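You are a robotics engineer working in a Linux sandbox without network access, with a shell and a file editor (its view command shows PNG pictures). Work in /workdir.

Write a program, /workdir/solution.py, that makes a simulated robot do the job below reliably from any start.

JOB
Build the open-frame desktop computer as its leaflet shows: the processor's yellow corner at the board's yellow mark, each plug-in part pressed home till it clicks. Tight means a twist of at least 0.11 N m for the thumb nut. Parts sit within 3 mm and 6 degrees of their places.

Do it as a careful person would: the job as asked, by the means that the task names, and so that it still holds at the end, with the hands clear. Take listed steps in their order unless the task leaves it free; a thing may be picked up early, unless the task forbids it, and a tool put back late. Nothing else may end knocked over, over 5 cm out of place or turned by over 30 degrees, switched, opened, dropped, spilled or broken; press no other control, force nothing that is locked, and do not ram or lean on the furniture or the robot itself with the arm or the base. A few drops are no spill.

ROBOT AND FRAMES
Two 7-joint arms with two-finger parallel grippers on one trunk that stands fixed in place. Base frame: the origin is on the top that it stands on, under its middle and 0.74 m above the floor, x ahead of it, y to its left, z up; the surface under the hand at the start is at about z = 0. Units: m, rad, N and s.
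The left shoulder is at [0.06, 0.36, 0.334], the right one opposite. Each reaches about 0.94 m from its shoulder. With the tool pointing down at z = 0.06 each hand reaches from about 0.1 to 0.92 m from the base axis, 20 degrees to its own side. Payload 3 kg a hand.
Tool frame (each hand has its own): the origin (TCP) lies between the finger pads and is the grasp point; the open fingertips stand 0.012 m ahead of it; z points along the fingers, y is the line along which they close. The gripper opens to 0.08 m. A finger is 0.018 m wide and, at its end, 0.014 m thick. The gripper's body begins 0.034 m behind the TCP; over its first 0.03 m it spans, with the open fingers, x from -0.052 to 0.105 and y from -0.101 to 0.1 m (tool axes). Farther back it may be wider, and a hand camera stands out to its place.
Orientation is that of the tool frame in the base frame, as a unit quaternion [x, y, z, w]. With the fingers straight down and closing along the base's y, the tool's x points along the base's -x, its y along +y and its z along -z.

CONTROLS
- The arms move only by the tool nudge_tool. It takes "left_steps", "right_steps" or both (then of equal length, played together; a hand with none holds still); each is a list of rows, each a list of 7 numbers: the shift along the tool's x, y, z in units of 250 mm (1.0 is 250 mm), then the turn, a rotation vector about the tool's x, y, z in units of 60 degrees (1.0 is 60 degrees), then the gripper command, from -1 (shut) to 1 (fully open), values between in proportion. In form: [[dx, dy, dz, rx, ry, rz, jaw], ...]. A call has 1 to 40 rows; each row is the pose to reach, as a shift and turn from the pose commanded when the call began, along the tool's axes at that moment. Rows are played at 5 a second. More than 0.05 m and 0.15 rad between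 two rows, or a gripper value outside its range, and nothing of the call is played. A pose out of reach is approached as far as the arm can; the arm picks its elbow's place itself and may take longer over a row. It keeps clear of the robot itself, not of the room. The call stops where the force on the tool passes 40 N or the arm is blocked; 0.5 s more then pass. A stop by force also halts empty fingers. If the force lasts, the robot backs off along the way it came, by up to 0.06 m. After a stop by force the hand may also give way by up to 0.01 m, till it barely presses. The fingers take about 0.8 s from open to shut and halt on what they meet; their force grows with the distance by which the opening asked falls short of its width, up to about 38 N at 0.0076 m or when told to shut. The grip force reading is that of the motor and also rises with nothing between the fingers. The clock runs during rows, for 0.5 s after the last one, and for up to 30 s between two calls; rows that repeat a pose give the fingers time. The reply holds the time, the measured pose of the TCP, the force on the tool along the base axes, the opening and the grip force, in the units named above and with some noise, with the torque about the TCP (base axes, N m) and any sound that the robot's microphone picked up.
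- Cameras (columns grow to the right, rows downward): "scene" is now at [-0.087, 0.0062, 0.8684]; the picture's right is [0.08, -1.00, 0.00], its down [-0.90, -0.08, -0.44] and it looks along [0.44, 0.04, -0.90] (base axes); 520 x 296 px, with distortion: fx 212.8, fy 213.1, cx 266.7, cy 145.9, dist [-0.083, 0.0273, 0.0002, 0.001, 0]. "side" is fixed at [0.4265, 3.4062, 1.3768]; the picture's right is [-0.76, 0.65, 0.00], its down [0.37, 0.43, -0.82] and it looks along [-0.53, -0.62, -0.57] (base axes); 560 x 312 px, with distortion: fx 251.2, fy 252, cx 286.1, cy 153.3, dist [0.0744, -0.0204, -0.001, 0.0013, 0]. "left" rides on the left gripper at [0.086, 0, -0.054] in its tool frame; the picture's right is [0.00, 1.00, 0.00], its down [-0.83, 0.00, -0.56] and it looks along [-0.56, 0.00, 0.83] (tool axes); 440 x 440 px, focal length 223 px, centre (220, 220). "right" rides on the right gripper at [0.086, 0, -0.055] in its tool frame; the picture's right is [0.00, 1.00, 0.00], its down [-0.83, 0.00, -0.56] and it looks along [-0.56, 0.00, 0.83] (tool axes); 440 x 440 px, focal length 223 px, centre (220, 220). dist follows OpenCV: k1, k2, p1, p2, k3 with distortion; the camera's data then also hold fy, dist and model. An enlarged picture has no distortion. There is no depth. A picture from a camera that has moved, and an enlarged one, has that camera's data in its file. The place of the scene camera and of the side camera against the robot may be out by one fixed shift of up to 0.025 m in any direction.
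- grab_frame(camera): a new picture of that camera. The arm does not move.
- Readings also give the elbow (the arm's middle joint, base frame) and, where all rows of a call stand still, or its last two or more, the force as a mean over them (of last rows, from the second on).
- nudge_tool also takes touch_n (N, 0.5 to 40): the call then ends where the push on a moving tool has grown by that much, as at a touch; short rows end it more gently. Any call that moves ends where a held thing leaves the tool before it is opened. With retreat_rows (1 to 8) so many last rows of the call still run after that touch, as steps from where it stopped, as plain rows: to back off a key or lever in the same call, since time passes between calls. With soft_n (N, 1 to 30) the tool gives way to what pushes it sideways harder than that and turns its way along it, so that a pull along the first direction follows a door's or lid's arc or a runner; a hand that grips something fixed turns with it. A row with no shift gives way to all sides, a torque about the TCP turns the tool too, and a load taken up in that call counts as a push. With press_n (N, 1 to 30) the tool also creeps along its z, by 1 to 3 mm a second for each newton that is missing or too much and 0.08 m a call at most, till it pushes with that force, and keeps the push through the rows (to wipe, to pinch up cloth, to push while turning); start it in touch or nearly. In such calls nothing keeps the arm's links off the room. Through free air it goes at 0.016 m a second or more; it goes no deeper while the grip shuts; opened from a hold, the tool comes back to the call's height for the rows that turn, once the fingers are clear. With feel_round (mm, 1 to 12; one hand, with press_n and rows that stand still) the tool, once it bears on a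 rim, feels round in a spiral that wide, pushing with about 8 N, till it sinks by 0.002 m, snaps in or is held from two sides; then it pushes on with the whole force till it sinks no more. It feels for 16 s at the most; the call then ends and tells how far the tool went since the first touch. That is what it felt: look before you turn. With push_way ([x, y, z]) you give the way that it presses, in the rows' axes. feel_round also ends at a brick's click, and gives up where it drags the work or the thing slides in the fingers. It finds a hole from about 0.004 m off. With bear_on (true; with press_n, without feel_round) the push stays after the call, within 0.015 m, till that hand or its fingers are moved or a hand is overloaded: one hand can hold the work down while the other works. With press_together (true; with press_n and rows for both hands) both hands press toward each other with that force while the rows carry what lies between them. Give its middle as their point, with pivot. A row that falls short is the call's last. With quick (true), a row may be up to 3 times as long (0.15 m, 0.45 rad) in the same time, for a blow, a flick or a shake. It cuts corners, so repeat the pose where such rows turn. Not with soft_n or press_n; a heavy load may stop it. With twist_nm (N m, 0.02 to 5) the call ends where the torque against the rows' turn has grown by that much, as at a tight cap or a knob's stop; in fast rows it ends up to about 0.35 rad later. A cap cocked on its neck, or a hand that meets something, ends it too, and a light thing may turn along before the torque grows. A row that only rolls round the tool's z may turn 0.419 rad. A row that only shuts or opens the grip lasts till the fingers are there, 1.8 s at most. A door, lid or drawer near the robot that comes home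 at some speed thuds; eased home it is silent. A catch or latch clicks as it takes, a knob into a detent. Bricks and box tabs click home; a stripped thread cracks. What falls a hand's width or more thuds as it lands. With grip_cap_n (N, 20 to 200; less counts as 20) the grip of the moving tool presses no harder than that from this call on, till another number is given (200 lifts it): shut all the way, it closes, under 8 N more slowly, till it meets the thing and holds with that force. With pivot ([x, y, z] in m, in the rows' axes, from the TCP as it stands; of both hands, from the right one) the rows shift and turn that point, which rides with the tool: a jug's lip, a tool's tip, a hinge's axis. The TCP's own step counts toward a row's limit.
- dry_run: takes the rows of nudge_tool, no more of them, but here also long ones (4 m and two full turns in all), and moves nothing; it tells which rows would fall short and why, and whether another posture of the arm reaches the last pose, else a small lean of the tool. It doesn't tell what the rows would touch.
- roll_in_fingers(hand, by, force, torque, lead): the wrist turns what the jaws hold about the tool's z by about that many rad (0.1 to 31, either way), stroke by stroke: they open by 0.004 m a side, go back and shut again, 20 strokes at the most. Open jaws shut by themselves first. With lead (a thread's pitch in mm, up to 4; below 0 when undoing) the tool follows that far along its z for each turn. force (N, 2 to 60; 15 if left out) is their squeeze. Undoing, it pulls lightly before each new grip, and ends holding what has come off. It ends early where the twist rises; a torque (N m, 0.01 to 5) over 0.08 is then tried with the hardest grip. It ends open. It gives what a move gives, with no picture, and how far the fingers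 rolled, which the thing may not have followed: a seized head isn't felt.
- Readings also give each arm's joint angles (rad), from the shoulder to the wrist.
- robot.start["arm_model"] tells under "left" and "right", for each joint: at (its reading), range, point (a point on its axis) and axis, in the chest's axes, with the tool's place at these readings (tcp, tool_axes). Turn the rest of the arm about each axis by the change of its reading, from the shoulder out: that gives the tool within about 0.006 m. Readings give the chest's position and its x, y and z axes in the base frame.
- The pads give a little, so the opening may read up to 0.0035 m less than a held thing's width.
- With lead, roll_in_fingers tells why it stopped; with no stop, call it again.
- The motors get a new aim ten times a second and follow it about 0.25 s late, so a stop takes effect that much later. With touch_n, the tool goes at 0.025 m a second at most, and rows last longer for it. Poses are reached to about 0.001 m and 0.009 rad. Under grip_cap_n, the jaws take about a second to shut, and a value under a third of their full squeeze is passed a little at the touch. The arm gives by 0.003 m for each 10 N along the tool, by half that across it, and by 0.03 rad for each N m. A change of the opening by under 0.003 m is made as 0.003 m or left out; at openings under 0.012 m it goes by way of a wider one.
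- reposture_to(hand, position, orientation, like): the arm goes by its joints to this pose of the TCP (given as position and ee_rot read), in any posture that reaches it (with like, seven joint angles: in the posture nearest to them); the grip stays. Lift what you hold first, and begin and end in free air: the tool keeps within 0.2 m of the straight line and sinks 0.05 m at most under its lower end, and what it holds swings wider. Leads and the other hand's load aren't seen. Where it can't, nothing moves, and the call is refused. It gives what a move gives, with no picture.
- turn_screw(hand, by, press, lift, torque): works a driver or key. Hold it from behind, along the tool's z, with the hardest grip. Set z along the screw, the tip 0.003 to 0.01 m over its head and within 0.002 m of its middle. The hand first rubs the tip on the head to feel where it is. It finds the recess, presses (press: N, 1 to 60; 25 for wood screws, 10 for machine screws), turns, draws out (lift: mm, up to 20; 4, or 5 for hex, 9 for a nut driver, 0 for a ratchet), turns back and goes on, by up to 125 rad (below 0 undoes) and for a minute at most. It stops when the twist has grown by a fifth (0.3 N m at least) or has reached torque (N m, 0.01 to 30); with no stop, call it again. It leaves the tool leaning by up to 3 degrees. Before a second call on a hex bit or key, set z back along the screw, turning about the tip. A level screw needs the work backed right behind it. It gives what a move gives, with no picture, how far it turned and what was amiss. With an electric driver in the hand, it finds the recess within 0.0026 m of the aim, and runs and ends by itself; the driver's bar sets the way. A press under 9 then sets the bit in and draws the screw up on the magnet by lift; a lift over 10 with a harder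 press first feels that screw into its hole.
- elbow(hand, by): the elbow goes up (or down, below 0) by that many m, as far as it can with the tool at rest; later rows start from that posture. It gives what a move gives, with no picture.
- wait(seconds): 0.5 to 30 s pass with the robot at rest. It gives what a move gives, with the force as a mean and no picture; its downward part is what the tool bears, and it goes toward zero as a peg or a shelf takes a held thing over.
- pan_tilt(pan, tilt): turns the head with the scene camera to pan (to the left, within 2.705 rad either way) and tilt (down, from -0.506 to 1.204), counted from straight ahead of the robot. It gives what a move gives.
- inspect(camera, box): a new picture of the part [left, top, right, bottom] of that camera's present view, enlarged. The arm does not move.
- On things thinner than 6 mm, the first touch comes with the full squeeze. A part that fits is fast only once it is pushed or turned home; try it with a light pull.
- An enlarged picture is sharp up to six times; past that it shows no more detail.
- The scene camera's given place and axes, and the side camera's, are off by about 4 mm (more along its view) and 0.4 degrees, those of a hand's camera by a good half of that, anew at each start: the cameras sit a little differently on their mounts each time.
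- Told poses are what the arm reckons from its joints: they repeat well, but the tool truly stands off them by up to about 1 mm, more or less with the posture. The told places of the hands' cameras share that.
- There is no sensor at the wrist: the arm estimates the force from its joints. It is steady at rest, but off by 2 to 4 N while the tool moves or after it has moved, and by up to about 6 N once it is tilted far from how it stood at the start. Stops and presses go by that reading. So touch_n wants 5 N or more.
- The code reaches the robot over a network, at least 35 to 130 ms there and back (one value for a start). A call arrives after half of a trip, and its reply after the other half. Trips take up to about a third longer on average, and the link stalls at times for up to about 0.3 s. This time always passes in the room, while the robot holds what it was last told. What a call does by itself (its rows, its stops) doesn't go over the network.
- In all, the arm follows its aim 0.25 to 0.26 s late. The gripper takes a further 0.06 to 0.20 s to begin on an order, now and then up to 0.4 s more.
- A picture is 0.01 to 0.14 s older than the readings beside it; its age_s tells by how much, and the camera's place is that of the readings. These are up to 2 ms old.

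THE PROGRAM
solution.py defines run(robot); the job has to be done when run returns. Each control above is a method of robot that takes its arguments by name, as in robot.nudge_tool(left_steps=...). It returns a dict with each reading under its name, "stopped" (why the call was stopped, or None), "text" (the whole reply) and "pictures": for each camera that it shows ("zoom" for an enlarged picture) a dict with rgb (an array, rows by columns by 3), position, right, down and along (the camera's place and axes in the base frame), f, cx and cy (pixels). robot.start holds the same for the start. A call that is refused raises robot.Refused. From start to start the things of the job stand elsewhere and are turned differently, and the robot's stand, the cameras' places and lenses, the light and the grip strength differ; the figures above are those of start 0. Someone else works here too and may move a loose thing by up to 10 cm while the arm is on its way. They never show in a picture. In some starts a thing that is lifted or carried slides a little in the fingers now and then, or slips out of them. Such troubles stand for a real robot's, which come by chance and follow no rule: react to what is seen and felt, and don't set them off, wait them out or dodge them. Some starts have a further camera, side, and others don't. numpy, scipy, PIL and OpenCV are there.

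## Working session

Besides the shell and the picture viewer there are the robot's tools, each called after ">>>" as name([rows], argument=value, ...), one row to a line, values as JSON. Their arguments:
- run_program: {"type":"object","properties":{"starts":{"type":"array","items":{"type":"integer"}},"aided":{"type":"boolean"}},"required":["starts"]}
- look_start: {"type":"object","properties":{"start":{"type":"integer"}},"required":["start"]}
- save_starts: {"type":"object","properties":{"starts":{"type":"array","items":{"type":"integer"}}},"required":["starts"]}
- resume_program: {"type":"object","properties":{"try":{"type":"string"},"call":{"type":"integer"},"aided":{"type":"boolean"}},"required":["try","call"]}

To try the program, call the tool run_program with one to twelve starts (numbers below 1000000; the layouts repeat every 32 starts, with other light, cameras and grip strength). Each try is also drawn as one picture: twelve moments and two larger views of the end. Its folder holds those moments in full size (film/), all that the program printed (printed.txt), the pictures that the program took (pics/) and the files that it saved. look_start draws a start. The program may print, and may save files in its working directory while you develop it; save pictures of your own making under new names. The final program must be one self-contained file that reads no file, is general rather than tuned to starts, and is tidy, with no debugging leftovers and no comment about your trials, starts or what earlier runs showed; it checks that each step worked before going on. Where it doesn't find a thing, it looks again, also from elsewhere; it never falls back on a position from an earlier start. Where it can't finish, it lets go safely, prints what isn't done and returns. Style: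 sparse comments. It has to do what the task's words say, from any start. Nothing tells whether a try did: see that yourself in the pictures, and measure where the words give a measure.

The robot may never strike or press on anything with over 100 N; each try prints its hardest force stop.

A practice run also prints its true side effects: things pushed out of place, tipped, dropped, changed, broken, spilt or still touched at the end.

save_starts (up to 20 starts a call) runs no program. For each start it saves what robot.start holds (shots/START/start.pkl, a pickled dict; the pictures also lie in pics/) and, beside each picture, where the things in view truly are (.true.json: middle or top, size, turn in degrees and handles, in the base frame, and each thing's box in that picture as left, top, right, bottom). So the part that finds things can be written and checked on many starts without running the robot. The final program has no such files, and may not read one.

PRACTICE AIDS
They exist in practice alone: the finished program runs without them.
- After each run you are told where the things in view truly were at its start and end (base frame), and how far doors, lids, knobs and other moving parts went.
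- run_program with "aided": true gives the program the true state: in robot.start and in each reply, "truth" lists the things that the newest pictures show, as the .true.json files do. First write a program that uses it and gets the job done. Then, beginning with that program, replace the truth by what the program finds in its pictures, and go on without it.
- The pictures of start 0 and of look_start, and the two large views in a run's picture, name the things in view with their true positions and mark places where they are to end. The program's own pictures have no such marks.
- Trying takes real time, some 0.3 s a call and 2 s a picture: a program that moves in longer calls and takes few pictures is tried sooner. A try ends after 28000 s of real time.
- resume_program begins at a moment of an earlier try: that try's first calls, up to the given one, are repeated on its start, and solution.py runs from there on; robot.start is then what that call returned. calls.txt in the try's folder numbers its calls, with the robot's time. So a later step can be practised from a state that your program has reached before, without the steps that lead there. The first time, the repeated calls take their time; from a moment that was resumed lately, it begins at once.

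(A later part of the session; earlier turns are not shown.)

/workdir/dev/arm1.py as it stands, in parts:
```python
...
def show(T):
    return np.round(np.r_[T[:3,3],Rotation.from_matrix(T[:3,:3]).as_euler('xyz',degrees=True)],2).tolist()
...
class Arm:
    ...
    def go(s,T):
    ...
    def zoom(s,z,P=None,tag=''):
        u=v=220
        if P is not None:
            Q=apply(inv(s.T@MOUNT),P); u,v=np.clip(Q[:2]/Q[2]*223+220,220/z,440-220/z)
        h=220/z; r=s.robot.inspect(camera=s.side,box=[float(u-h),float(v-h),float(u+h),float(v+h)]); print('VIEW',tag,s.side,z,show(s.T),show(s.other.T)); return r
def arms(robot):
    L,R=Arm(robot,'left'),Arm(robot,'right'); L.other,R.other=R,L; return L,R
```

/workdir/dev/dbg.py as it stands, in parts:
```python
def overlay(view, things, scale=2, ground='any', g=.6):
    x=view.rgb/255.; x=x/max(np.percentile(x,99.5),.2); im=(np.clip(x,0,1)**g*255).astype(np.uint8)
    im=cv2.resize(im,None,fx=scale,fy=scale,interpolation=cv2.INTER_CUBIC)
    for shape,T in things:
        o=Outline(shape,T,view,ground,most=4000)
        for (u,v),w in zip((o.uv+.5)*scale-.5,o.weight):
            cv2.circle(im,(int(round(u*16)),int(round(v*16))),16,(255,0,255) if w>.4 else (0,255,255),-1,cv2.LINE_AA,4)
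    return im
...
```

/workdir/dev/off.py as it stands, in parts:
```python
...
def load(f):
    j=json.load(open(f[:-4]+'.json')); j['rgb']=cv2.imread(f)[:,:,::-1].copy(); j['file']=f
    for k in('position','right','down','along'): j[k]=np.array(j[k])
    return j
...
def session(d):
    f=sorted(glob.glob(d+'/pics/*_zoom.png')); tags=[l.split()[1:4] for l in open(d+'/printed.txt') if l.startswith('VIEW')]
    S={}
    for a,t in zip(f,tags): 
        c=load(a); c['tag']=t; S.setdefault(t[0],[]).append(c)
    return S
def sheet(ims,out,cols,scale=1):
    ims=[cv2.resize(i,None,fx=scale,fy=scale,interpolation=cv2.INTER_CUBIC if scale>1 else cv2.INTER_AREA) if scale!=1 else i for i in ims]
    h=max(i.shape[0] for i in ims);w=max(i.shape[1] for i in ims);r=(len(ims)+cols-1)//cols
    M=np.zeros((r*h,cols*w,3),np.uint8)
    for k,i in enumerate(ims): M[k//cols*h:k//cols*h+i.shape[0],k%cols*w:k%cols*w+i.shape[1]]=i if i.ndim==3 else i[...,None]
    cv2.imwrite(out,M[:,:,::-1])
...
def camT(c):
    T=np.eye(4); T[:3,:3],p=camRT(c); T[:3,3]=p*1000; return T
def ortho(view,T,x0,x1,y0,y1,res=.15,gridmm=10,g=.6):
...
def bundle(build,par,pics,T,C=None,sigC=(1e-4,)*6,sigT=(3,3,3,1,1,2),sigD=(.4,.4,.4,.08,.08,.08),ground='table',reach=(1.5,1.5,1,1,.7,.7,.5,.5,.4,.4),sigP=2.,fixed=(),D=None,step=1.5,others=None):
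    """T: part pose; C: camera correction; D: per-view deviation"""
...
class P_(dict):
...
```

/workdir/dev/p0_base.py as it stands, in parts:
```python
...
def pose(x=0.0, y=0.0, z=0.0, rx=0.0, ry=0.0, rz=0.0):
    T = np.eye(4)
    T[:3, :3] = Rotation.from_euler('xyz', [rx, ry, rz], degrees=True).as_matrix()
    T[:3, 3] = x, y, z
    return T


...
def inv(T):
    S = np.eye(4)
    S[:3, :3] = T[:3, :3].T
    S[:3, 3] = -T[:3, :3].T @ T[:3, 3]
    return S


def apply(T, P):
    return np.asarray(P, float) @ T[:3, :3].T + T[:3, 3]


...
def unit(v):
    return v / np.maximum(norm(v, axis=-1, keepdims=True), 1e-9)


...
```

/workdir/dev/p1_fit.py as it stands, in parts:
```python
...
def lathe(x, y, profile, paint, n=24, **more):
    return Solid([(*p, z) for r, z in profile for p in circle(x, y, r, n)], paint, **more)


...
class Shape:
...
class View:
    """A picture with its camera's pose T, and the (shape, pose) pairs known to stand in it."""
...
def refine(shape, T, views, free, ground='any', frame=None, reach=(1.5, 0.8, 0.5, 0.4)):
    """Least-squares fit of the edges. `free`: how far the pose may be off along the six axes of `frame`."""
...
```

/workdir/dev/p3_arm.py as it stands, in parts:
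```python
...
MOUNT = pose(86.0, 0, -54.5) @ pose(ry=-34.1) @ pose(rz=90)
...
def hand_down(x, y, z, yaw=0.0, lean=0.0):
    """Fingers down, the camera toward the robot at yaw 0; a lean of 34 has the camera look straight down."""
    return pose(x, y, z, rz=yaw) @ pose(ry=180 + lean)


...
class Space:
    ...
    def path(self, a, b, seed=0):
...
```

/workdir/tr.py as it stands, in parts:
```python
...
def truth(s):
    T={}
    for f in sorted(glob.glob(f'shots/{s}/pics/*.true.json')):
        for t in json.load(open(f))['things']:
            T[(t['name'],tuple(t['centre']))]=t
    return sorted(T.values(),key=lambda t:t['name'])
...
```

View /workdir/v/b.png

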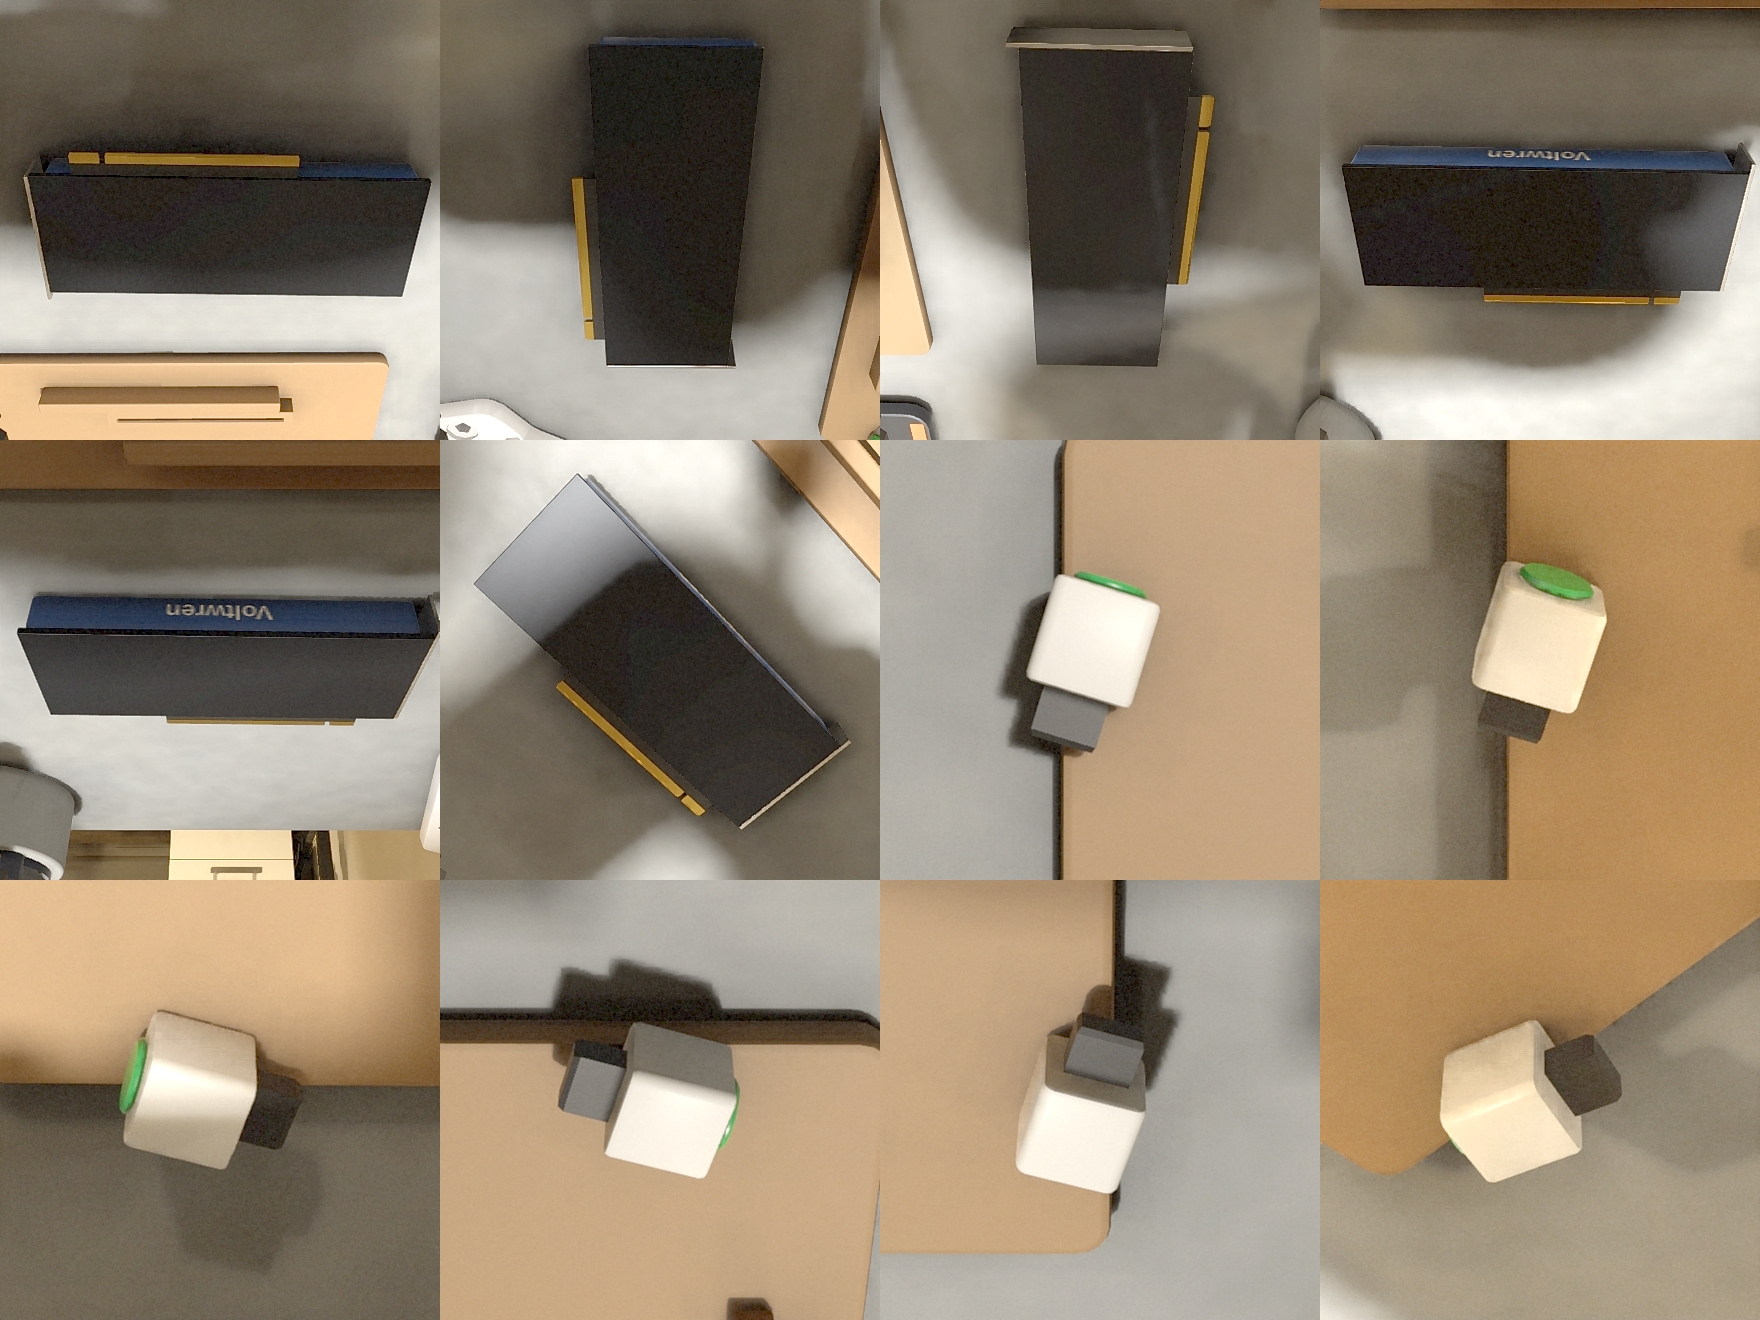

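```bash
cd /workdir && cat > t8.py <<'E'
import sys,time,pickle; sys.path.insert(0,'dev')
from off import *
d='runs/007_start0'
S=session(d); CR=pickle.load(open('v/CR2.pk','rb')); CL=pickle.load(open('v/board2.pk','rb'))[2]
ims=[]
v=View(S['gpu'][2],camT(S['gpu'][2])@CL)
ims.append(ortho(v,pose(158,-147,17,rz=-91),-85,85,-45,45,.2,10))
v=View(S['gpu'][4],camT(S['gpu'][4])@CL)
ims.append(ortho(v,pose(158,-147,0,rz=-91)@pose(y=-32,rx=90),-85,85,-10,30,.2,10))
v=View(S['gpu'][0],camT(S['gpu'][0])@CL)
ims.append(ortho(v,pose(158,-147,0,rz=-91)@pose(y=34,rx=90),-85,85,-10,30,.2,10))
sheet(ims,'v/b.png',1,1)
E
python t8.py
```

```text
(no output)
```

View /workdir/v/b.png

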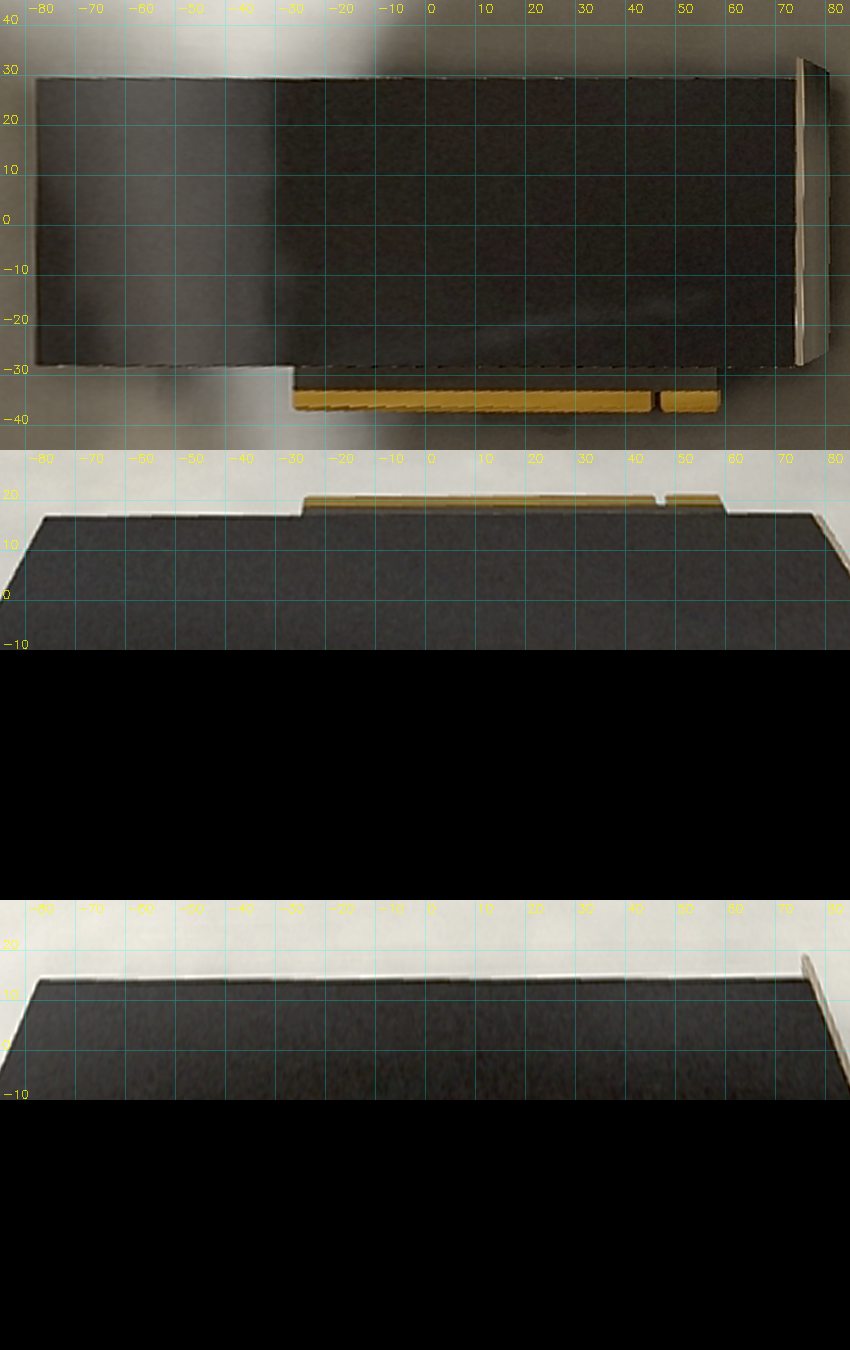

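```bash
cd /workdir && cat > t8.py <<'E'
import sys,time,pickle; sys.path.insert(0,'dev')
from off import *
d='runs/007_start0'
S=session(d); CR=pickle.load(open('v/CR2.pk','rb')); CL=pickle.load(open('v/board2.pk','rb'))[2]
ims=[]
def gpu(p):
    p=P_(p)
    return [box(p.x0,p.x1,-.8,p.back,p.z0,p.z1,'black'),box(-p.c,p.c,-.8,.8,p.g,p.z0,'black'),
      box(-p.c,p.n0,-.8,.8,0,p.g,'gold'),box(p.n1,p.c,-.8,.8,0,p.g,'gold'),
      box(p.s0,p.s1,p.front,-.8,p.sz0,p.sz1,'blue',bevel=.8),box(p.b0,p.x0,p.bf,p.bb,p.bz0,p.bz1,'steel')]
par=dict(x0=-58,x1=93,back=1.5,z0=9.5,z1=66.5,c=42,g=4.5,n0=-31,n1=-29,s0=-54,s1=92,front=-16,sz0=11,sz1=65,b0=-59.5,bf=-16,bb=2,bz0=9.5,bz1=70)
T=pose(158-37,-147-16,16.5,rz=89)@pose(rx=90)
par,T,C,D,views,sh=bundle(gpu,par,S['gpu'],T,CL,sigT=(3,3,3,1,1,2),reach=(3,2.5,2,2,1.5,1.5,1,1,.7,.7,.5,.5))
ims+= [overlay(views[i],[(sh,T)],1.3,g=.45) for i in range(6)]
print(show(T), sh.points.min(0), sh.points.max(0), apply(T,sh.points).min(0))
def bt(p):
    p=P_(p)
    return [box(-p.w,p.w,-p.w,p.w,p.z0,p.z1,'white',bevel=.8),box(-p.a,p.a,-p.b,p.b,0,p.z0,'black'),lathe(0,0,[(p.r,p.z1),(p.r,p.z2)],'green')]
par=dict(w=8,z0=8,z1=24.5,a=2.5,b=5,r=5.5,z2=26)
best=None
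for yaw in (-79,):
  for k in (0,180):
    T=pose(282,-291,16,rz=yaw+k+90)@pose(ry=90)@pose(z=-13)
    vs=[View(c,camT(c)@CR) for c in S['button']]
    f=refine(Shape(bt(par),1),T,vs,(3,3,3,5,5,5),reach=(3,2,1.5,1,.7))
    print(k,f.score)
    if best is None or f.score>best.score: best=f
for k in (0,90,180,270):
    T=pose(282,-291,16,rz=-79+k)@pose(ry=90)@pose(z=-13)
    f=refine(Shape(bt(par),1),T,vs,(3,3,3,5,5,5),reach=(3,2,1.5,1,.7)); print(k,f.score)
    if f.score>best.score: best=f
par,T,C,D,views,sh=bundle(bt,par,S['button'],best.T,CR,sigT=(3,3,3,1,1,2),reach=(1.5,1.5,1,1,.7,.7,.5,.5),step=.7)
ims+= [overlay(views[i],[(sh,T)],1.3) for i in (1,3,4)]
sheet(ims,'v/b.png',3,1)
E
python t8.py
```

```text
x0=-57.89 x1=92.00 back=1.83 z0=9.10 z1=65.79 c=42.01 g=4.17 n0=-31.20? n1=-28.92? s0=-53.79 s1=89.84? front=-16.61 sz0=11.33 sz1=66.02 b0=-57.90 bf=-21.12? bb=1.82 bz0=8.81 bz1=70.19
T [121.29, -163.45, 18.18, 90.09, 0.14, 88.94] C [-2.07 -2.24  1.68  0.   -0.04  0.04] score 0.83
[121.29, -163.45, 18.18, 90.09, 0.14, 88.94] [-57.9   -21.118   0.   ] [92.005  1.828 70.187] [ 120.516 -222.688   -2.912]
0 0.21757292039827653
180 0.3494021688845168
0 0.19306698925153426
90 0.21757292039827653
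180 0.20657967811178074
270 0.3494021688845168
w=7.86 z0=7.82 z1=24.03 a=2.42 b=5.01 r=5.34 z2=25.42
T [293.91, -294.72, 15.64, 106.31, 88.94, -90.29] C [ 0.83 -0.99 -1.05 -0.16  0.12 -0.21] score 0.79
```

View /workdir/v/b.png

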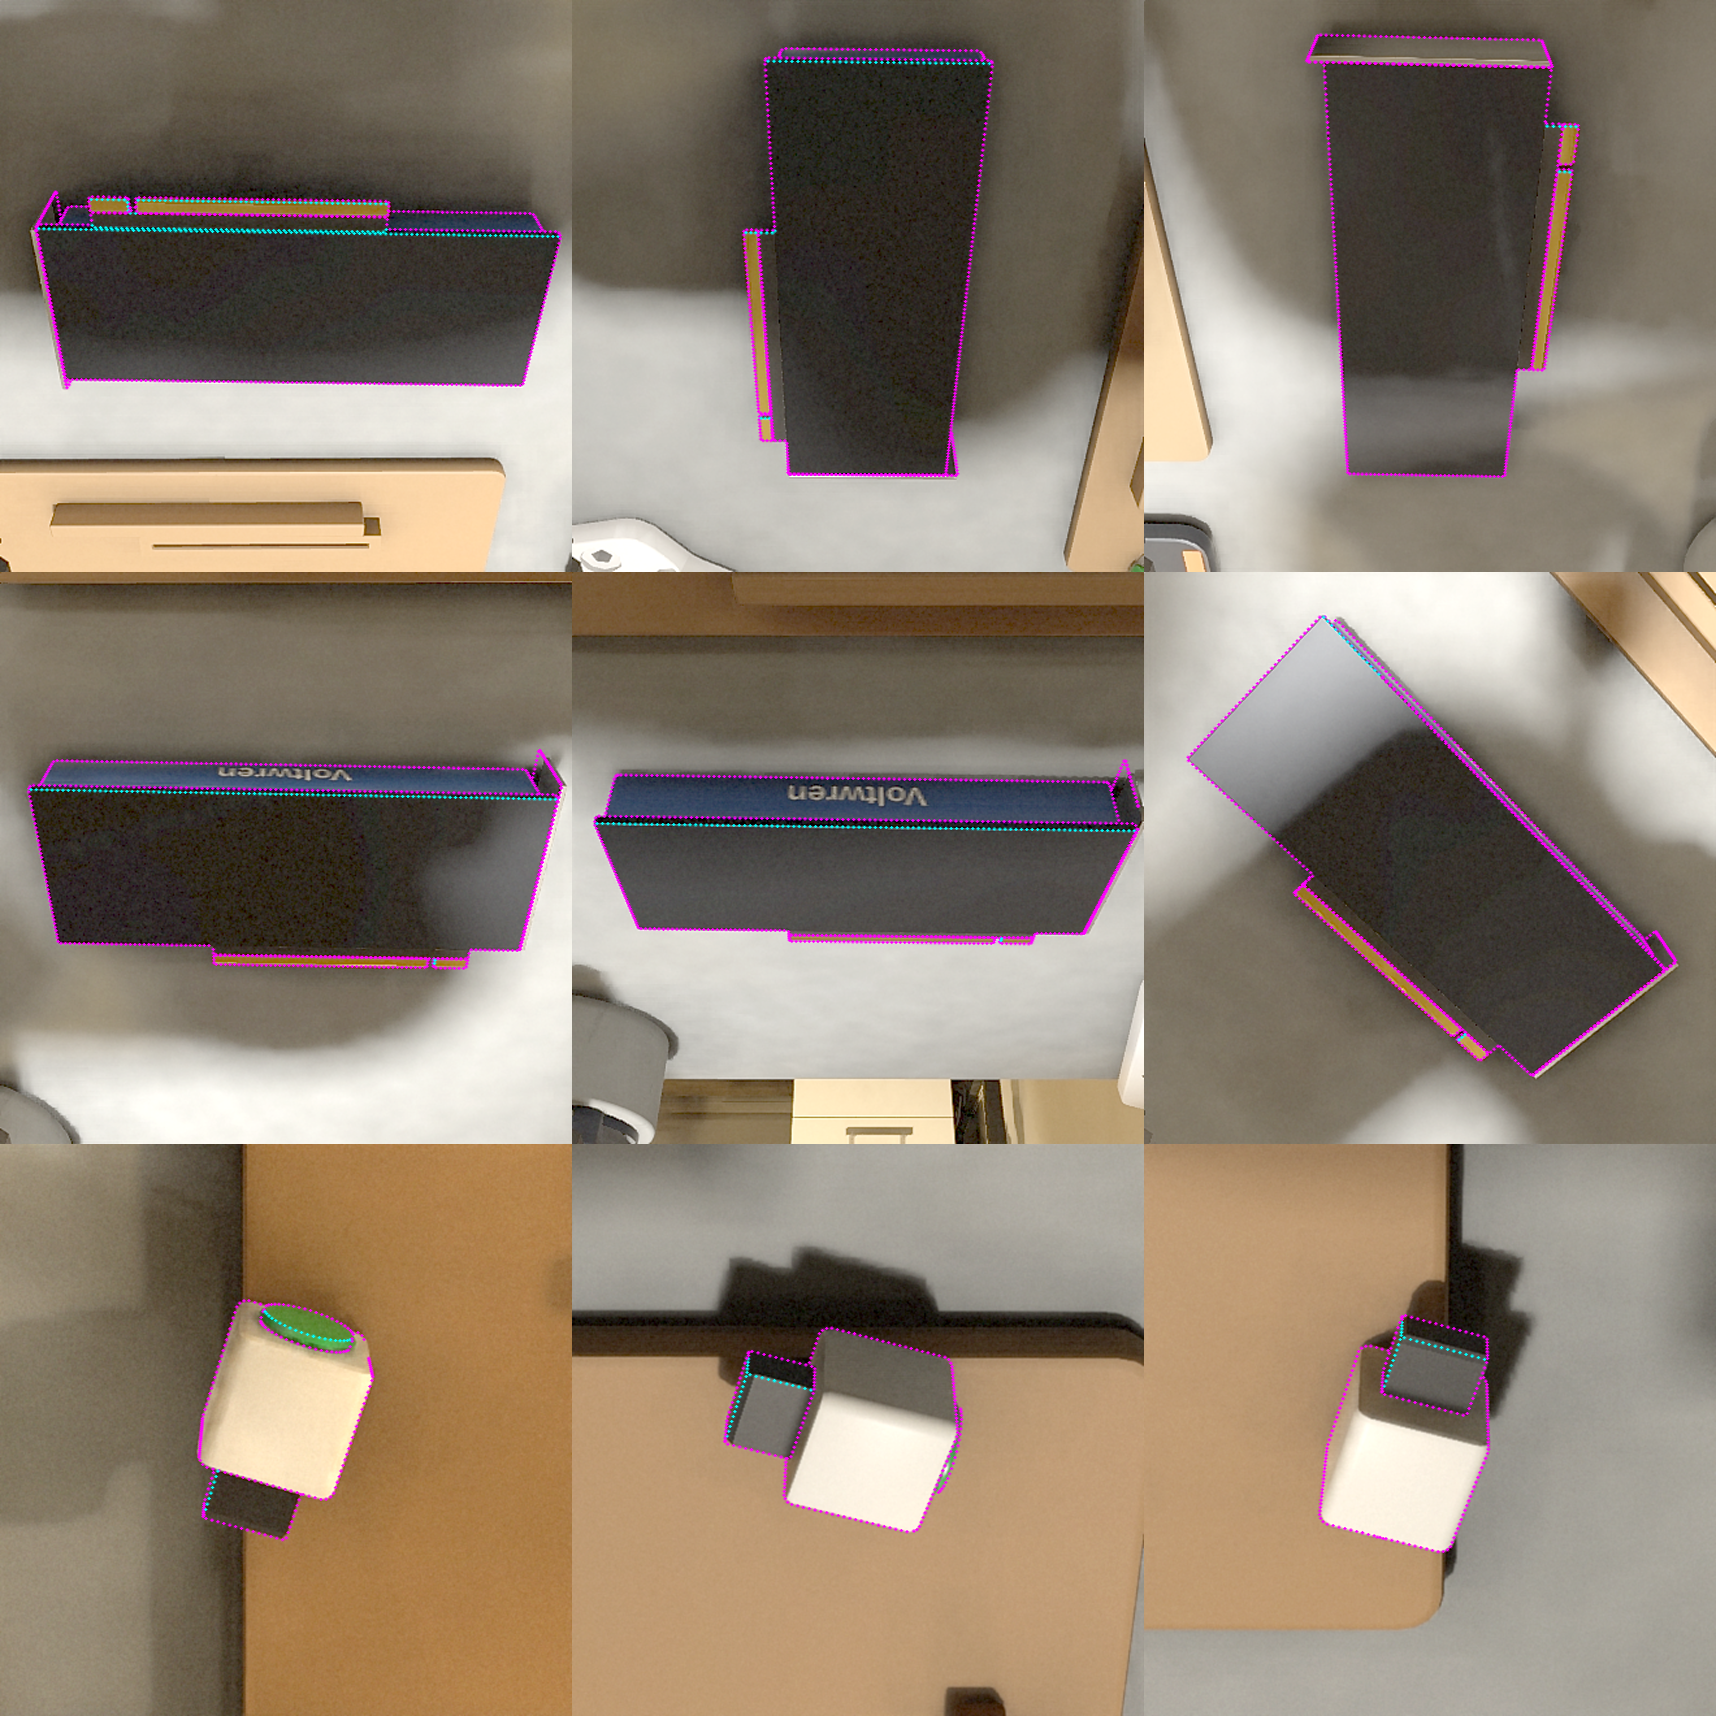

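```bash
cd /workdir
cat > dev/e2.py <<'E'
import json
def camera_at(eye,P,yaw):
    z=unit(np.subtract(P,eye)); x=unit(np.cross(pose(rz=yaw)[:3,0],z)); T=np.eye(4); T[:3,:3]=np.c_[x,np.cross(z,x),z]; T[:3,3]=eye
    return T@inv(MOUNT)
def run(robot):
    L,R=arms(robot); truth=[]
    def keep(r): truth.append(r.get('truth')); return r
    keep(robot.start)
    L.go(hand_down(260,380,480)); R.go(hand_down(260,-340,480))
    r=robot.pan_tilt(pan=0.0,tilt=1.05)
    keep(robot.grab_frame(camera='scene'))
    keep(robot.inspect(camera='scene',box=[130,10,390,158]))
    keep(robot.inspect(camera='scene',box=[130,90,390,238]))
    for A,s in((L,1),(R,-1)):
        for (x,y),(cx,cy) in(((470,450),(340,360)),((470,150),(340,130)),((150,160),(290,130)),((170,490),(300,380))):
            if A.go(camera_at((cx,s*cy,470),(x,s*y,0),0)): keep(A.zoom(2.2,tag='survey'))
        A.go(hand_down(260,s*340,480))
    json.dump(truth,open('truth.json','w'))
E
python - <<'E'
exec(open('dev/p0_base.py').read()); exec(open('dev/p3_arm.py').read()); exec(open('dev/arm1.py').read()); exec(open('dev/e2.py').read())
print(camera_at((300,0,400),(300,0,0),0), hand_down(300,0,400,0,34))
E
sed -i "s/print('VIEW',tag,s.side,z,show(s.T),show(s.other.T)); return r/return r/" dev/arm1.py
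cat dev/p0_base.py dev/p3_arm.py dev/arm1.py dev/e2.py > solution.py
```

```text
[[ -0.828   0.     -0.561 340.658]
 [  0.      1.      0.     -0.   ]
 [  0.561   0.     -0.828 306.656]
 [  0.      0.      0.      1.   ]] [[ -0.829   0.     -0.559 300.   ]
 [  0.      1.      0.      0.   ]
 [  0.559   0.     -0.829 400.   ]
 [  0.      0.      0.      1.   ]]
```

>>> run_program(starts=[0,1,2,3,4,5,6,7], aided=true)

```text
start 0: the program ran to its end; ended at 25 s after 25 calls; force stops 0; side effects: none; picture: runs/008_start0/film.png
truly, at the start (base frame, m): open computer frame middle [0.363, 0.08, 0.019], turned -91.0 degrees; main board middle [0.346, 0.33, 0.036], turned -92.0 degrees; brass spacer middle [0.515, 0.217, 0.007], turned 65.0 degrees; brass spacer middle [0.544, 0.466, 0.007], turned 140.0 degrees; processor middle [0.53, 0.299, 0.002], turned 92.0 degrees; thumb nut middle [0.395, 0.43, 0.005], turned 117.0 degrees; thumb nut middle [0.587, 0.47, 0.005], turned 130.0 degrees; memory module middle [0.396, -0.092, 0.026], turned -90.0 degrees; memory module middle [0.396, -0.13, 0.026], turned -90.0 degrees; graphics card middle [0.158, -0.147, 0.01], turned 89.0 degrees; power module middle [0.421, -0.175, 0.029], turned -90.0 degrees; power button module middle [0.282, -0.291, 0.016], turned -79.0 degrees; drive module middle [0.516, -0.189, 0.007], turned -74.0 degrees; heat sink middle [0.541, 0.085, 0.02], turned -90.0 degrees; cooling fan middle [0.534, -0.063, 0.007], turned -91.0 degrees; computer leaflet middle [0.683, 0.09, 0.133], turned -90.0 degrees
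truly, at the end (base frame, m): open computer frame middle [0.363, 0.08, 0.019], turned -91.0 degrees; main board middle [0.346, 0.33, 0.036], turned -92.0 degrees; brass spacer middle [0.515, 0.217, 0.007], turned 65.0 degrees; brass spacer middle [0.544, 0.466, 0.007], turned 140.0 degrees; processor middle [0.53, 0.299, 0.002], turned 92.0 degrees; thumb nut middle [0.395, 0.43, 0.005], turned 117.0 degrees; thumb nut middle [0.587, 0.47, 0.005], turned 130.0 degrees; memory module middle [0.396, -0.092, 0.026], turned -90.0 degrees; memory module middle [0.396, -0.13, 0.026], turned -90.0 degrees; graphics card middle [0.158, -0.147, 0.01], turned 89.0 degrees; wireless card middle [0.434, -0.265, 0.025], turned -90.0 degrees; boot stick middle [0.386, -0.265, 0.03], turned -90.0 degrees; power module middle [0.421, -0.175, 0.029], turned -90.0 degrees; power button module middle [0.282, -0.291, 0.016], turned -79.0 degrees; drive module middle [0.516, -0.189, 0.007], turned -74.0 degrees; heat sink middle [0.541, 0.085, 0.02], turned -90.0 degrees

start 1: the program ran to its end; ended at 24 s after 24 calls; force stops 0; side effects: none; picture: runs/008_start1/film.png
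truly, at the start (base frame, m): open computer frame middle [0.353, -0.061, 0.019], turned -88.0 degrees; main board middle [0.33, 0.17, 0.036], turned -90.0 degrees; brass spacer middle [0.449, 0.104, 0.007], turned 180.0 degrees; brass spacer middle [0.591, 0.228, 0.007], turned 123.0 degrees; brass spacer middle [0.512, 0.227, 0.007], turned -122.0 degrees; processor middle [0.509, 0.148, 0.002], turned 168.0 degrees; memory module middle [0.365, -0.293, 0.026], turned -87.0 degrees; memory module middle [0.367, -0.331, 0.026], turned -87.0 degrees; graphics card middle [0.452, -0.553, 0.014], turned -33.0 degrees; wireless card middle [0.413, -0.463, 0.025], turned -87.0 degrees; boot stick middle [0.365, -0.466, 0.03], turned -87.0 degrees; power module middle [0.394, -0.374, 0.029], turned -87.0 degrees; power button module middle [0.23, -0.214, 0.008], turned 60.0 degrees; drive module middle [0.556, -0.32, 0.007], turned -73.0 degrees; heat sink middle [0.53, -0.076, 0.02], turned -86.0 degrees; cooling fan middle [0.528, -0.212, 0.007], turned -80.0 degrees
truly, at the end (base frame, m): open computer frame middle [0.353, -0.061, 0.019], turned -88.0 degrees; main board middle [0.33, 0.17, 0.036], turned -90.0 degrees; brass spacer middle [0.449, 0.104, 0.007], turned 180.0 degrees; brass spacer middle [0.591, 0.228, 0.007], turned 123.0 degrees; brass spacer middle [0.512, 0.227, 0.007], turned -122.0 degrees; processor middle [0.509, 0.148, 0.002], turned 168.0 degrees; thumb nut middle [0.18, 0.009, 0.005], turned 60.0 degrees; memory module middle [0.365, -0.293, 0.026], turned -87.0 degrees; memory module middle [0.367, -0.331, 0.026], turned -87.0 degrees; graphics card middle [0.452, -0.553, 0.014], turned -33.0 degrees; wireless card middle [0.413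, -0.463, 0.025], turned -87.0 degrees; boot stick middle [0.365, -0.466, 0.03], turned -87.0 degrees; power module middle [0.394, -0.374, 0.029], turned -87.0 degrees; power button module middle [0.23, -0.214, 0.008], turned 60.0 degrees; drive module middle [0.556, -0.32, 0.007], turned -73.0 degrees; heat sink middle [0.53, -0.076, 0.02], turned -86.0 degrees

start 2: the program ran to its end; ended at 25 s after 25 calls; force stops 0; side effects: none; picture: runs/008_start2/film.png
truly, at the start (base frame, m): open computer frame middle [0.271, -0.052, 0.019], turned 86.0 degrees; main board middle [0.34, 0.173, 0.036], turned -92.0 degrees; brass spacer middle [0.41, 0.055, 0.007], turned -166.0 degrees; brass spacer middle [0.477, 0.009, 0.007], turned -150.0 degrees; processor middle [0.484, 0.128, 0.002], turned 162.0 degrees; thumb nut middle [0.412, -0.15, 0.005], turned 2.0 degrees; thumb nut middle [0.546, 0.249, 0.005], turned -82.0 degrees; memory module middle [0.41, -0.272, 0.026], turned -95.0 degrees; memory module middle [0.407, -0.31, 0.026], turned -95.0 degrees; graphics card middle [0.289, -0.475, 0.017], turned 29.0 degrees; wireless card middle [0.432, -0.448, 0.025], turned -95.0 degrees; boot stick middle [0.384, -0.444, 0.03], turned -95.0 degrees; power module middle [0.427, -0.357, 0.029], turned -95.0 degrees; power button module middle [0.138, -0.233, 0.008], turned 141.0 degrees; drive module middle [0.533, -0.275, 0.007], turned -107.0 degrees; heat sink middle [0.497, -0.149, 0.02], turned 111.0 degrees
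truly, at the end (base frame, m): open computer frame middle [0.271, -0.052, 0.019], turned 86.0 degrees; main board middle [0.34, 0.173, 0.036], turned -92.0 degrees; brass spacer middle [0.41, 0.055, 0.007], turned -166.0 degrees; brass spacer middle [0.477, 0.009, 0.007], turned -150.0 degrees; processor middle [0.484, 0.128, 0.002], turned 162.0 degrees; thumb nut middle [0.127, 0.001, 0.005], turned 33.0 degrees; thumb nut middle [0.412, -0.15, 0.005], turned 2.0 degrees; thumb nut middle [0.546, 0.249, 0.005], turned -82.0 degrees; memory module middle [0.41, -0.272, 0.026], turned -95.0 degrees; memory module middle [0.407, -0.31, 0.026], turned -95.0 degrees; graphics card middle [0.289, -0.475, 0.017], turned 29.0 degrees; wireless card middle [0.432, -0.448, 0.025], turned -95.0 degrees; boot stick middle [0.384, -0.444, 0.03], turned -95.0 degrees; power module middle [0.427, -0.357, 0.029], turned -95.0 degrees; power button module middle [0.138, -0.233, 0.008], turned 141.0 degrees; drive module middle [0.533, -0.275, 0.007], turned -107.0 degrees

start 3: the program ran to its end; ended at 25 s after 24 calls; force stops 0; side effects: none; picture: runs/008_start3/film.png
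truly, at the start (base frame, m): open computer frame middle [0.298, 0.05, 0.019], turned -87.0 degrees; main board middle [0.3, 0.276, 0.036], turned -91.0 degrees; brass spacer middle [0.445, 0.435, 0.007], turned 63.0 degrees; processor middle [0.438, 0.289, 0.002], turned -105.0 degrees; thumb nut middle [0.572, 0.31, 0.005], turned 175.0 degrees; thumb nut middle [0.543, 0.356, 0.005], turned 123.0 degrees; memory module middle [0.34, -0.183, 0.026], turned -88.0 degrees; memory module middle [0.342, -0.221, 0.026], turned -88.0 degrees; graphics card middle [0.028, -0.186, 0.01], turned 154.0 degrees; power module middle [0.369, -0.264, 0.029], turned -88.0 degrees; drive module middle [0.482, -0.18, 0.007], turned -110.0 degrees; heat sink middle [0.475, 0.041, 0.02], turned -88.0 degrees; cooling fan middle [0.481, -0.078, 0.007], turned -104.0 degrees; computer leaflet middle [0.633, 0.04, 0.133], turned -90.0 degrees; processor block middle [0.481, 0.12, 0.007], turned -90.0 degrees; card holder middle [0.309, -0.272, 0.01], turned -88.0 degrees
truly, at the end (base frame, m): open computer frame middle [0.298, 0.05, 0.019], turned -87.0 degrees; main board middle [0.3, 0.276, 0.036], turned -91.0 degrees; brass spacer middle [0.445, 0.435, 0.007], turned 63.0 degrees; processor middle [0.438, 0.289, 0.002], turned -105.0 degrees; thumb nut middle [0.572, 0.31, 0.005], turned 175.0 degrees; thumb nut middle [0.543, 0.356, 0.005], turned 123.0 degrees; memory module middle [0.34, -0.183, 0.026], turned -88.0 degrees; memory module middle [0.342, -0.221, 0.026], turned -88.0 degrees; graphics card middle [0.028, -0.186, 0.01], turned 154.0 degrees; wireless card middle [0.386, -0.354, 0.025], turned -88.0 degrees; boot stick middle [0.338, -0.356, 0.03], turned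 -88.0 degrees; power module middle [0.369, -0.264, 0.029], turned -88.0 degrees; power button module middle [0.12, 0.015, 0.008], turned -16.0 degrees; drive module middle [0.482, -0.18, 0.007], turned -110.0 degrees; heat sink middle [0.475, 0.041, 0.02], turned -88.0 degrees; cooling fan middle [0.481, -0.078, 0.007], turned -104.0 degrees

start 4: the program ran to its end; ended at 27 s after 25 calls; force stops 0; side effects: none; picture: runs/008_start4/film.png
truly, at the start (base frame, m): open computer frame middle [0.349, -0.046, 0.019], turned -90.0 degrees; main board middle [0.353, 0.181, 0.036], turned -83.0 degrees; brass spacer middle [0.592, 0.194, 0.007], turned -47.0 degrees; processor middle [0.511, 0.113, 0.002], turned -170.0 degrees; thumb nut middle [0.554, 0.197, 0.005], turned -60.0 degrees; memory module middle [0.365, -0.221, 0.026], turned -91.0 degrees; memory module middle [0.364, -0.259, 0.026], turned -91.0 degrees; graphics card middle [0.301, -0.528, 0.01], turned -166.0 degrees; wireless card middle [0.4, -0.395, 0.025], turned -91.0 degrees; boot stick middle [0.352, -0.394, 0.03], turned -91.0 degrees; power module middle [0.388, -0.305, 0.029], turned -91.0 degrees; power button module middle [0.232, -0.382, 0.016], turned -35.0 degrees; drive module middle [0.531, -0.343, 0.007], turned -100.0 degrees; heat sink middle [0.504, -0.061, 0.02], turned -179.0 degrees; cooling fan middle [0.508, -0.228, 0.007], turned -61.0 degrees; computer leaflet middle [0.683, -0.06, 0.133], turned -90.0 degrees
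truly, at the end (base frame, m): open computer frame middle [0.349, -0.046, 0.019], turned -90.0 degrees; main board middle [0.353, 0.181, 0.036], turned -83.0 degrees; brass spacer middle [0.592, 0.194, 0.007], turned -47.0 degrees; processor middle [0.511, 0.113, 0.002], turned -170.0 degrees; thumb nut middle [0.554, 0.197, 0.005], turned -60.0 degrees; thumb nut middle [0.174, 0.006, 0.005], turned -11.0 degrees; memory module middle [0.365, -0.221, 0.026], turned -91.0 degrees; memory module middle [0.364, -0.259, 0.026], turned -91.0 degrees; graphics card middle [0.301, -0.528, 0.01], turned -166.0 degrees; wireless card middle [0.4, -0.395, 0.025], turned -91.0 degrees; boot stick middle [0.352, -0.394, 0.03], turned -91.0 degrees; power module middle [0.388, -0.305, 0.029], turned -91.0 degrees; power button module middle [0.232, -0.382, 0.016], turned -35.0 degrees; drive module middle [0.531, -0.343, 0.007], turned -100.0 degrees; heat sink middle [0.504, -0.061, 0.02], turned -179.0 degrees; cooling fan middle [0.508, -0.228, 0.007], turned -61.0 degrees

start 5: the program ran to its end; ended at 24 s after 24 calls; force stops 0; side effects: none; picture: runs/008_start5/film.png
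truly, at the start (base frame, m): open computer frame middle [0.362, 0.026, 0.019], turned -94.0 degrees; main board middle [0.325, 0.314, 0.036], turned -93.0 degrees; brass spacer middle [0.623, 0.323, 0.007], turned -44.0 degrees; brass spacer middle [0.543, 0.256, 0.007], turned -21.0 degrees; brass spacer middle [0.455, 0.283, 0.007], turned -69.0 degrees; processor middle [0.538, 0.169, 0.002], turned 146.0 degrees; thumb nut middle [0.445, 0.365, 0.005], turned -167.0 degrees; thumb nut middle [0.483, 0.209, 0.005], turned 173.0 degrees; memory module middle [0.402, -0.191, 0.026], turned -89.0 degrees; memory module middle [0.403, -0.229, 0.026], turned -89.0 degrees; graphics card middle [0.079, -0.17, 0.01], turned 82.0 degrees; wireless card middle [0.444, -0.363, 0.025], turned -89.0 degrees; boot stick middle [0.395, -0.364, 0.03], turned -89.0 degrees; power module middle [0.429, -0.273, 0.029], turned -89.0 degrees; power button module middle [0.183, 0.01, 0.008], turned -115.0 degrees; drive module middle [0.622, -0.239, 0.007], turned -112.0 degrees
truly, at the end (base frame, m): open computer frame middle [0.362, 0.026, 0.019], turned -94.0 degrees; main board middle [0.325, 0.314, 0.036], turned -93.0 degrees; brass spacer middle [0.623, 0.323, 0.007], turned -44.0 degrees; brass spacer middle [0.543, 0.256, 0.007], turned -21.0 degrees; brass spacer middle [0.455, 0.283, 0.007], turned -69.0 degrees; processor middle [0.538, 0.169, 0.002], turned 146.0 degrees; thumb nut middle [0.445, 0.365, 0.005], turned -167.0 degrees; thumb nut middle [0.483, 0.209, 0.005], turned 173.0 degrees; memory module middle [0.402, -0.191, 0.026], turned -89.0 degrees; memory module middle [0.403, -0.229, 0.026], turned -89.0 degrees; graphics card middle [0.079,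 -0.17, 0.01], turned 82.0 degrees; wireless card middle [0.444, -0.363, 0.025], turned -89.0 degrees; boot stick middle [0.395, -0.364, 0.03], turned -89.0 degrees; power module middle [0.429, -0.273, 0.029], turned -89.0 degrees; power button module middle [0.183, 0.01, 0.008], turned -115.0 degrees; drive module middle [0.622, -0.239, 0.007], turned -112.0 degrees

start 6: the program ran to its end; ended at 24 s after 24 calls; force stops 0; side effects: none; picture: runs/008_start6/film.png
truly, at the start (base frame, m): open computer frame middle [0.362, -0.045, 0.019], turned -89.0 degrees; main board middle [0.364, 0.181, 0.036], turned -92.0 degrees; brass spacer middle [0.544, 0.207, 0.007], turned 5.0 degrees; brass spacer middle [0.538, -0.006, 0.007], turned -55.0 degrees; brass spacer middle [0.479, 0.182, 0.007], turned 23.0 degrees; brass spacer middle [0.502, 0.381, 0.007], turned -28.0 degrees; processor middle [0.517, 0.105, 0.01], turned 31.0 degrees; thumb nut middle [0.519, 0.328, 0.005], turned 89.0 degrees; memory module middle [0.363, -0.215, 0.026], turned -83.0 degrees; memory module middle [0.368, -0.253, 0.026], turned -83.0 degrees; graphics card middle [0.192, -0.032, 0.01], turned 96.0 degrees; wireless card middle [0.423, -0.382, 0.025], turned -83.0 degrees; boot stick middle [0.375, -0.388, 0.03], turned -83.0 degrees; power module middle [0.398, -0.294, 0.029], turned -83.0 degrees; power button module middle [0.377, -0.163, 0.008], turned 88.0 degrees; drive module middle [0.452, -0.493, 0.007], turned -63.0 degrees
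truly, at the end (base frame, m): open computer frame middle [0.362, -0.045, 0.019], turned -89.0 degrees; main board middle [0.364, 0.181, 0.036], turned -92.0 degrees; brass spacer middle [0.544, 0.207, 0.007], turned 5.0 degrees; brass spacer middle [0.538, -0.006, 0.007], turned -55.0 degrees; brass spacer middle [0.479, 0.182, 0.007], turned 23.0 degrees; brass spacer middle [0.502, 0.381, 0.007], turned -28.0 degrees; processor middle [0.517, 0.105, 0.01], turned 31.0 degrees; thumb nut middle [0.519, 0.328, 0.005], turned 89.0 degrees; thumb nut middle [0.208, 0.075, 0.005], turned 72.0 degrees; memory module middle [0.363, -0.215, 0.026], turned -83.0 degrees; memory module middle [0.368, -0.253, 0.026], turned -83.0 degrees; graphics card middle [0.192, -0.032, 0.01], turned 96.0 degrees; wireless card middle [0.423, -0.382, 0.025], turned -83.0 degrees; boot stick middle [0.375, -0.388, 0.03], turned -83.0 degrees; power module middle [0.398, -0.294, 0.029], turned -83.0 degrees; power button module middle [0.377, -0.163, 0.008], turned 88.0 degrees

start 7: the program ran to its end; ended at 27 s after 25 calls; force stops 0; side effects: none; picture: runs/008_start7/film.png
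truly, at the start (base frame, m): open computer frame middle [0.297, -0.141, 0.019], turned 1.0 degrees; main board middle [0.318, 0.131, 0.036], turned -95.0 degrees; brass spacer middle [0.442, 0.096, 0.007], turned 84.0 degrees; processor middle [0.484, -0.024, 0.016], turned -5.0 degrees; thumb nut middle [0.469, 0.216, 0.005], turned -104.0 degrees; thumb nut middle [0.484, 0.139, 0.005], turned 74.0 degrees; memory module middle [0.346, -0.292, 0.026], turned -90.0 degrees; memory module middle [0.346, -0.33, 0.026], turned -90.0 degrees; graphics card middle [0.394, -0.575, 0.01], turned -162.0 degrees; wireless card middle [0.384, -0.465, 0.025], turned -90.0 degrees; boot stick middle [0.336, -0.465, 0.03], turned -90.0 degrees; power module middle [0.371, -0.375, 0.029], turned -90.0 degrees; power button module middle [0.264, -0.365, 0.016], turned -52.0 degrees; drive module middle [0.544, -0.423, 0.007], turned -173.0 degrees; heat sink middle [0.476, -0.124, 0.02], turned -82.0 degrees; cooling fan middle [0.48, -0.23, 0.007], turned -90.0 degrees
truly, at the end (base frame, m): open computer frame middle [0.297, -0.141, 0.019], turned 1.0 degrees; main board middle [0.318, 0.131, 0.036], turned -95.0 degrees; brass spacer middle [0.442, 0.096, 0.007], turned 84.0 degrees; processor middle [0.484, -0.024, 0.016], turned -5.0 degrees; thumb nut middle [0.469, 0.216, 0.005], turned -104.0 degrees; thumb nut middle [0.153, -0.001, 0.005], turned -154.0 degrees; thumb nut middle [0.484, 0.139, 0.005], turned 74.0 degrees; memory module middle [0.346, -0.292, 0.026], turned -90.0 degrees; memory module middle [0.346, -0.33, 0.026], turned -90.0 degrees; graphics card middle [0.394, -0.575, 0.01], turned -162.0 degrees; wireless card middle [0.384, -0.465,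 0.025], turned -90.0 degrees; boot stick middle [0.336, -0.465, 0.03], turned -90.0 degrees; power module middle [0.371, -0.375, 0.029], turned -90.0 degrees; power button module middle [0.264, -0.365, 0.016], turned -52.0 degrees; drive module middle [0.544, -0.423, 0.007], turned -173.0 degrees; heat sink middle [0.476, -0.124, 0.02], turned -82.0 degrees
```

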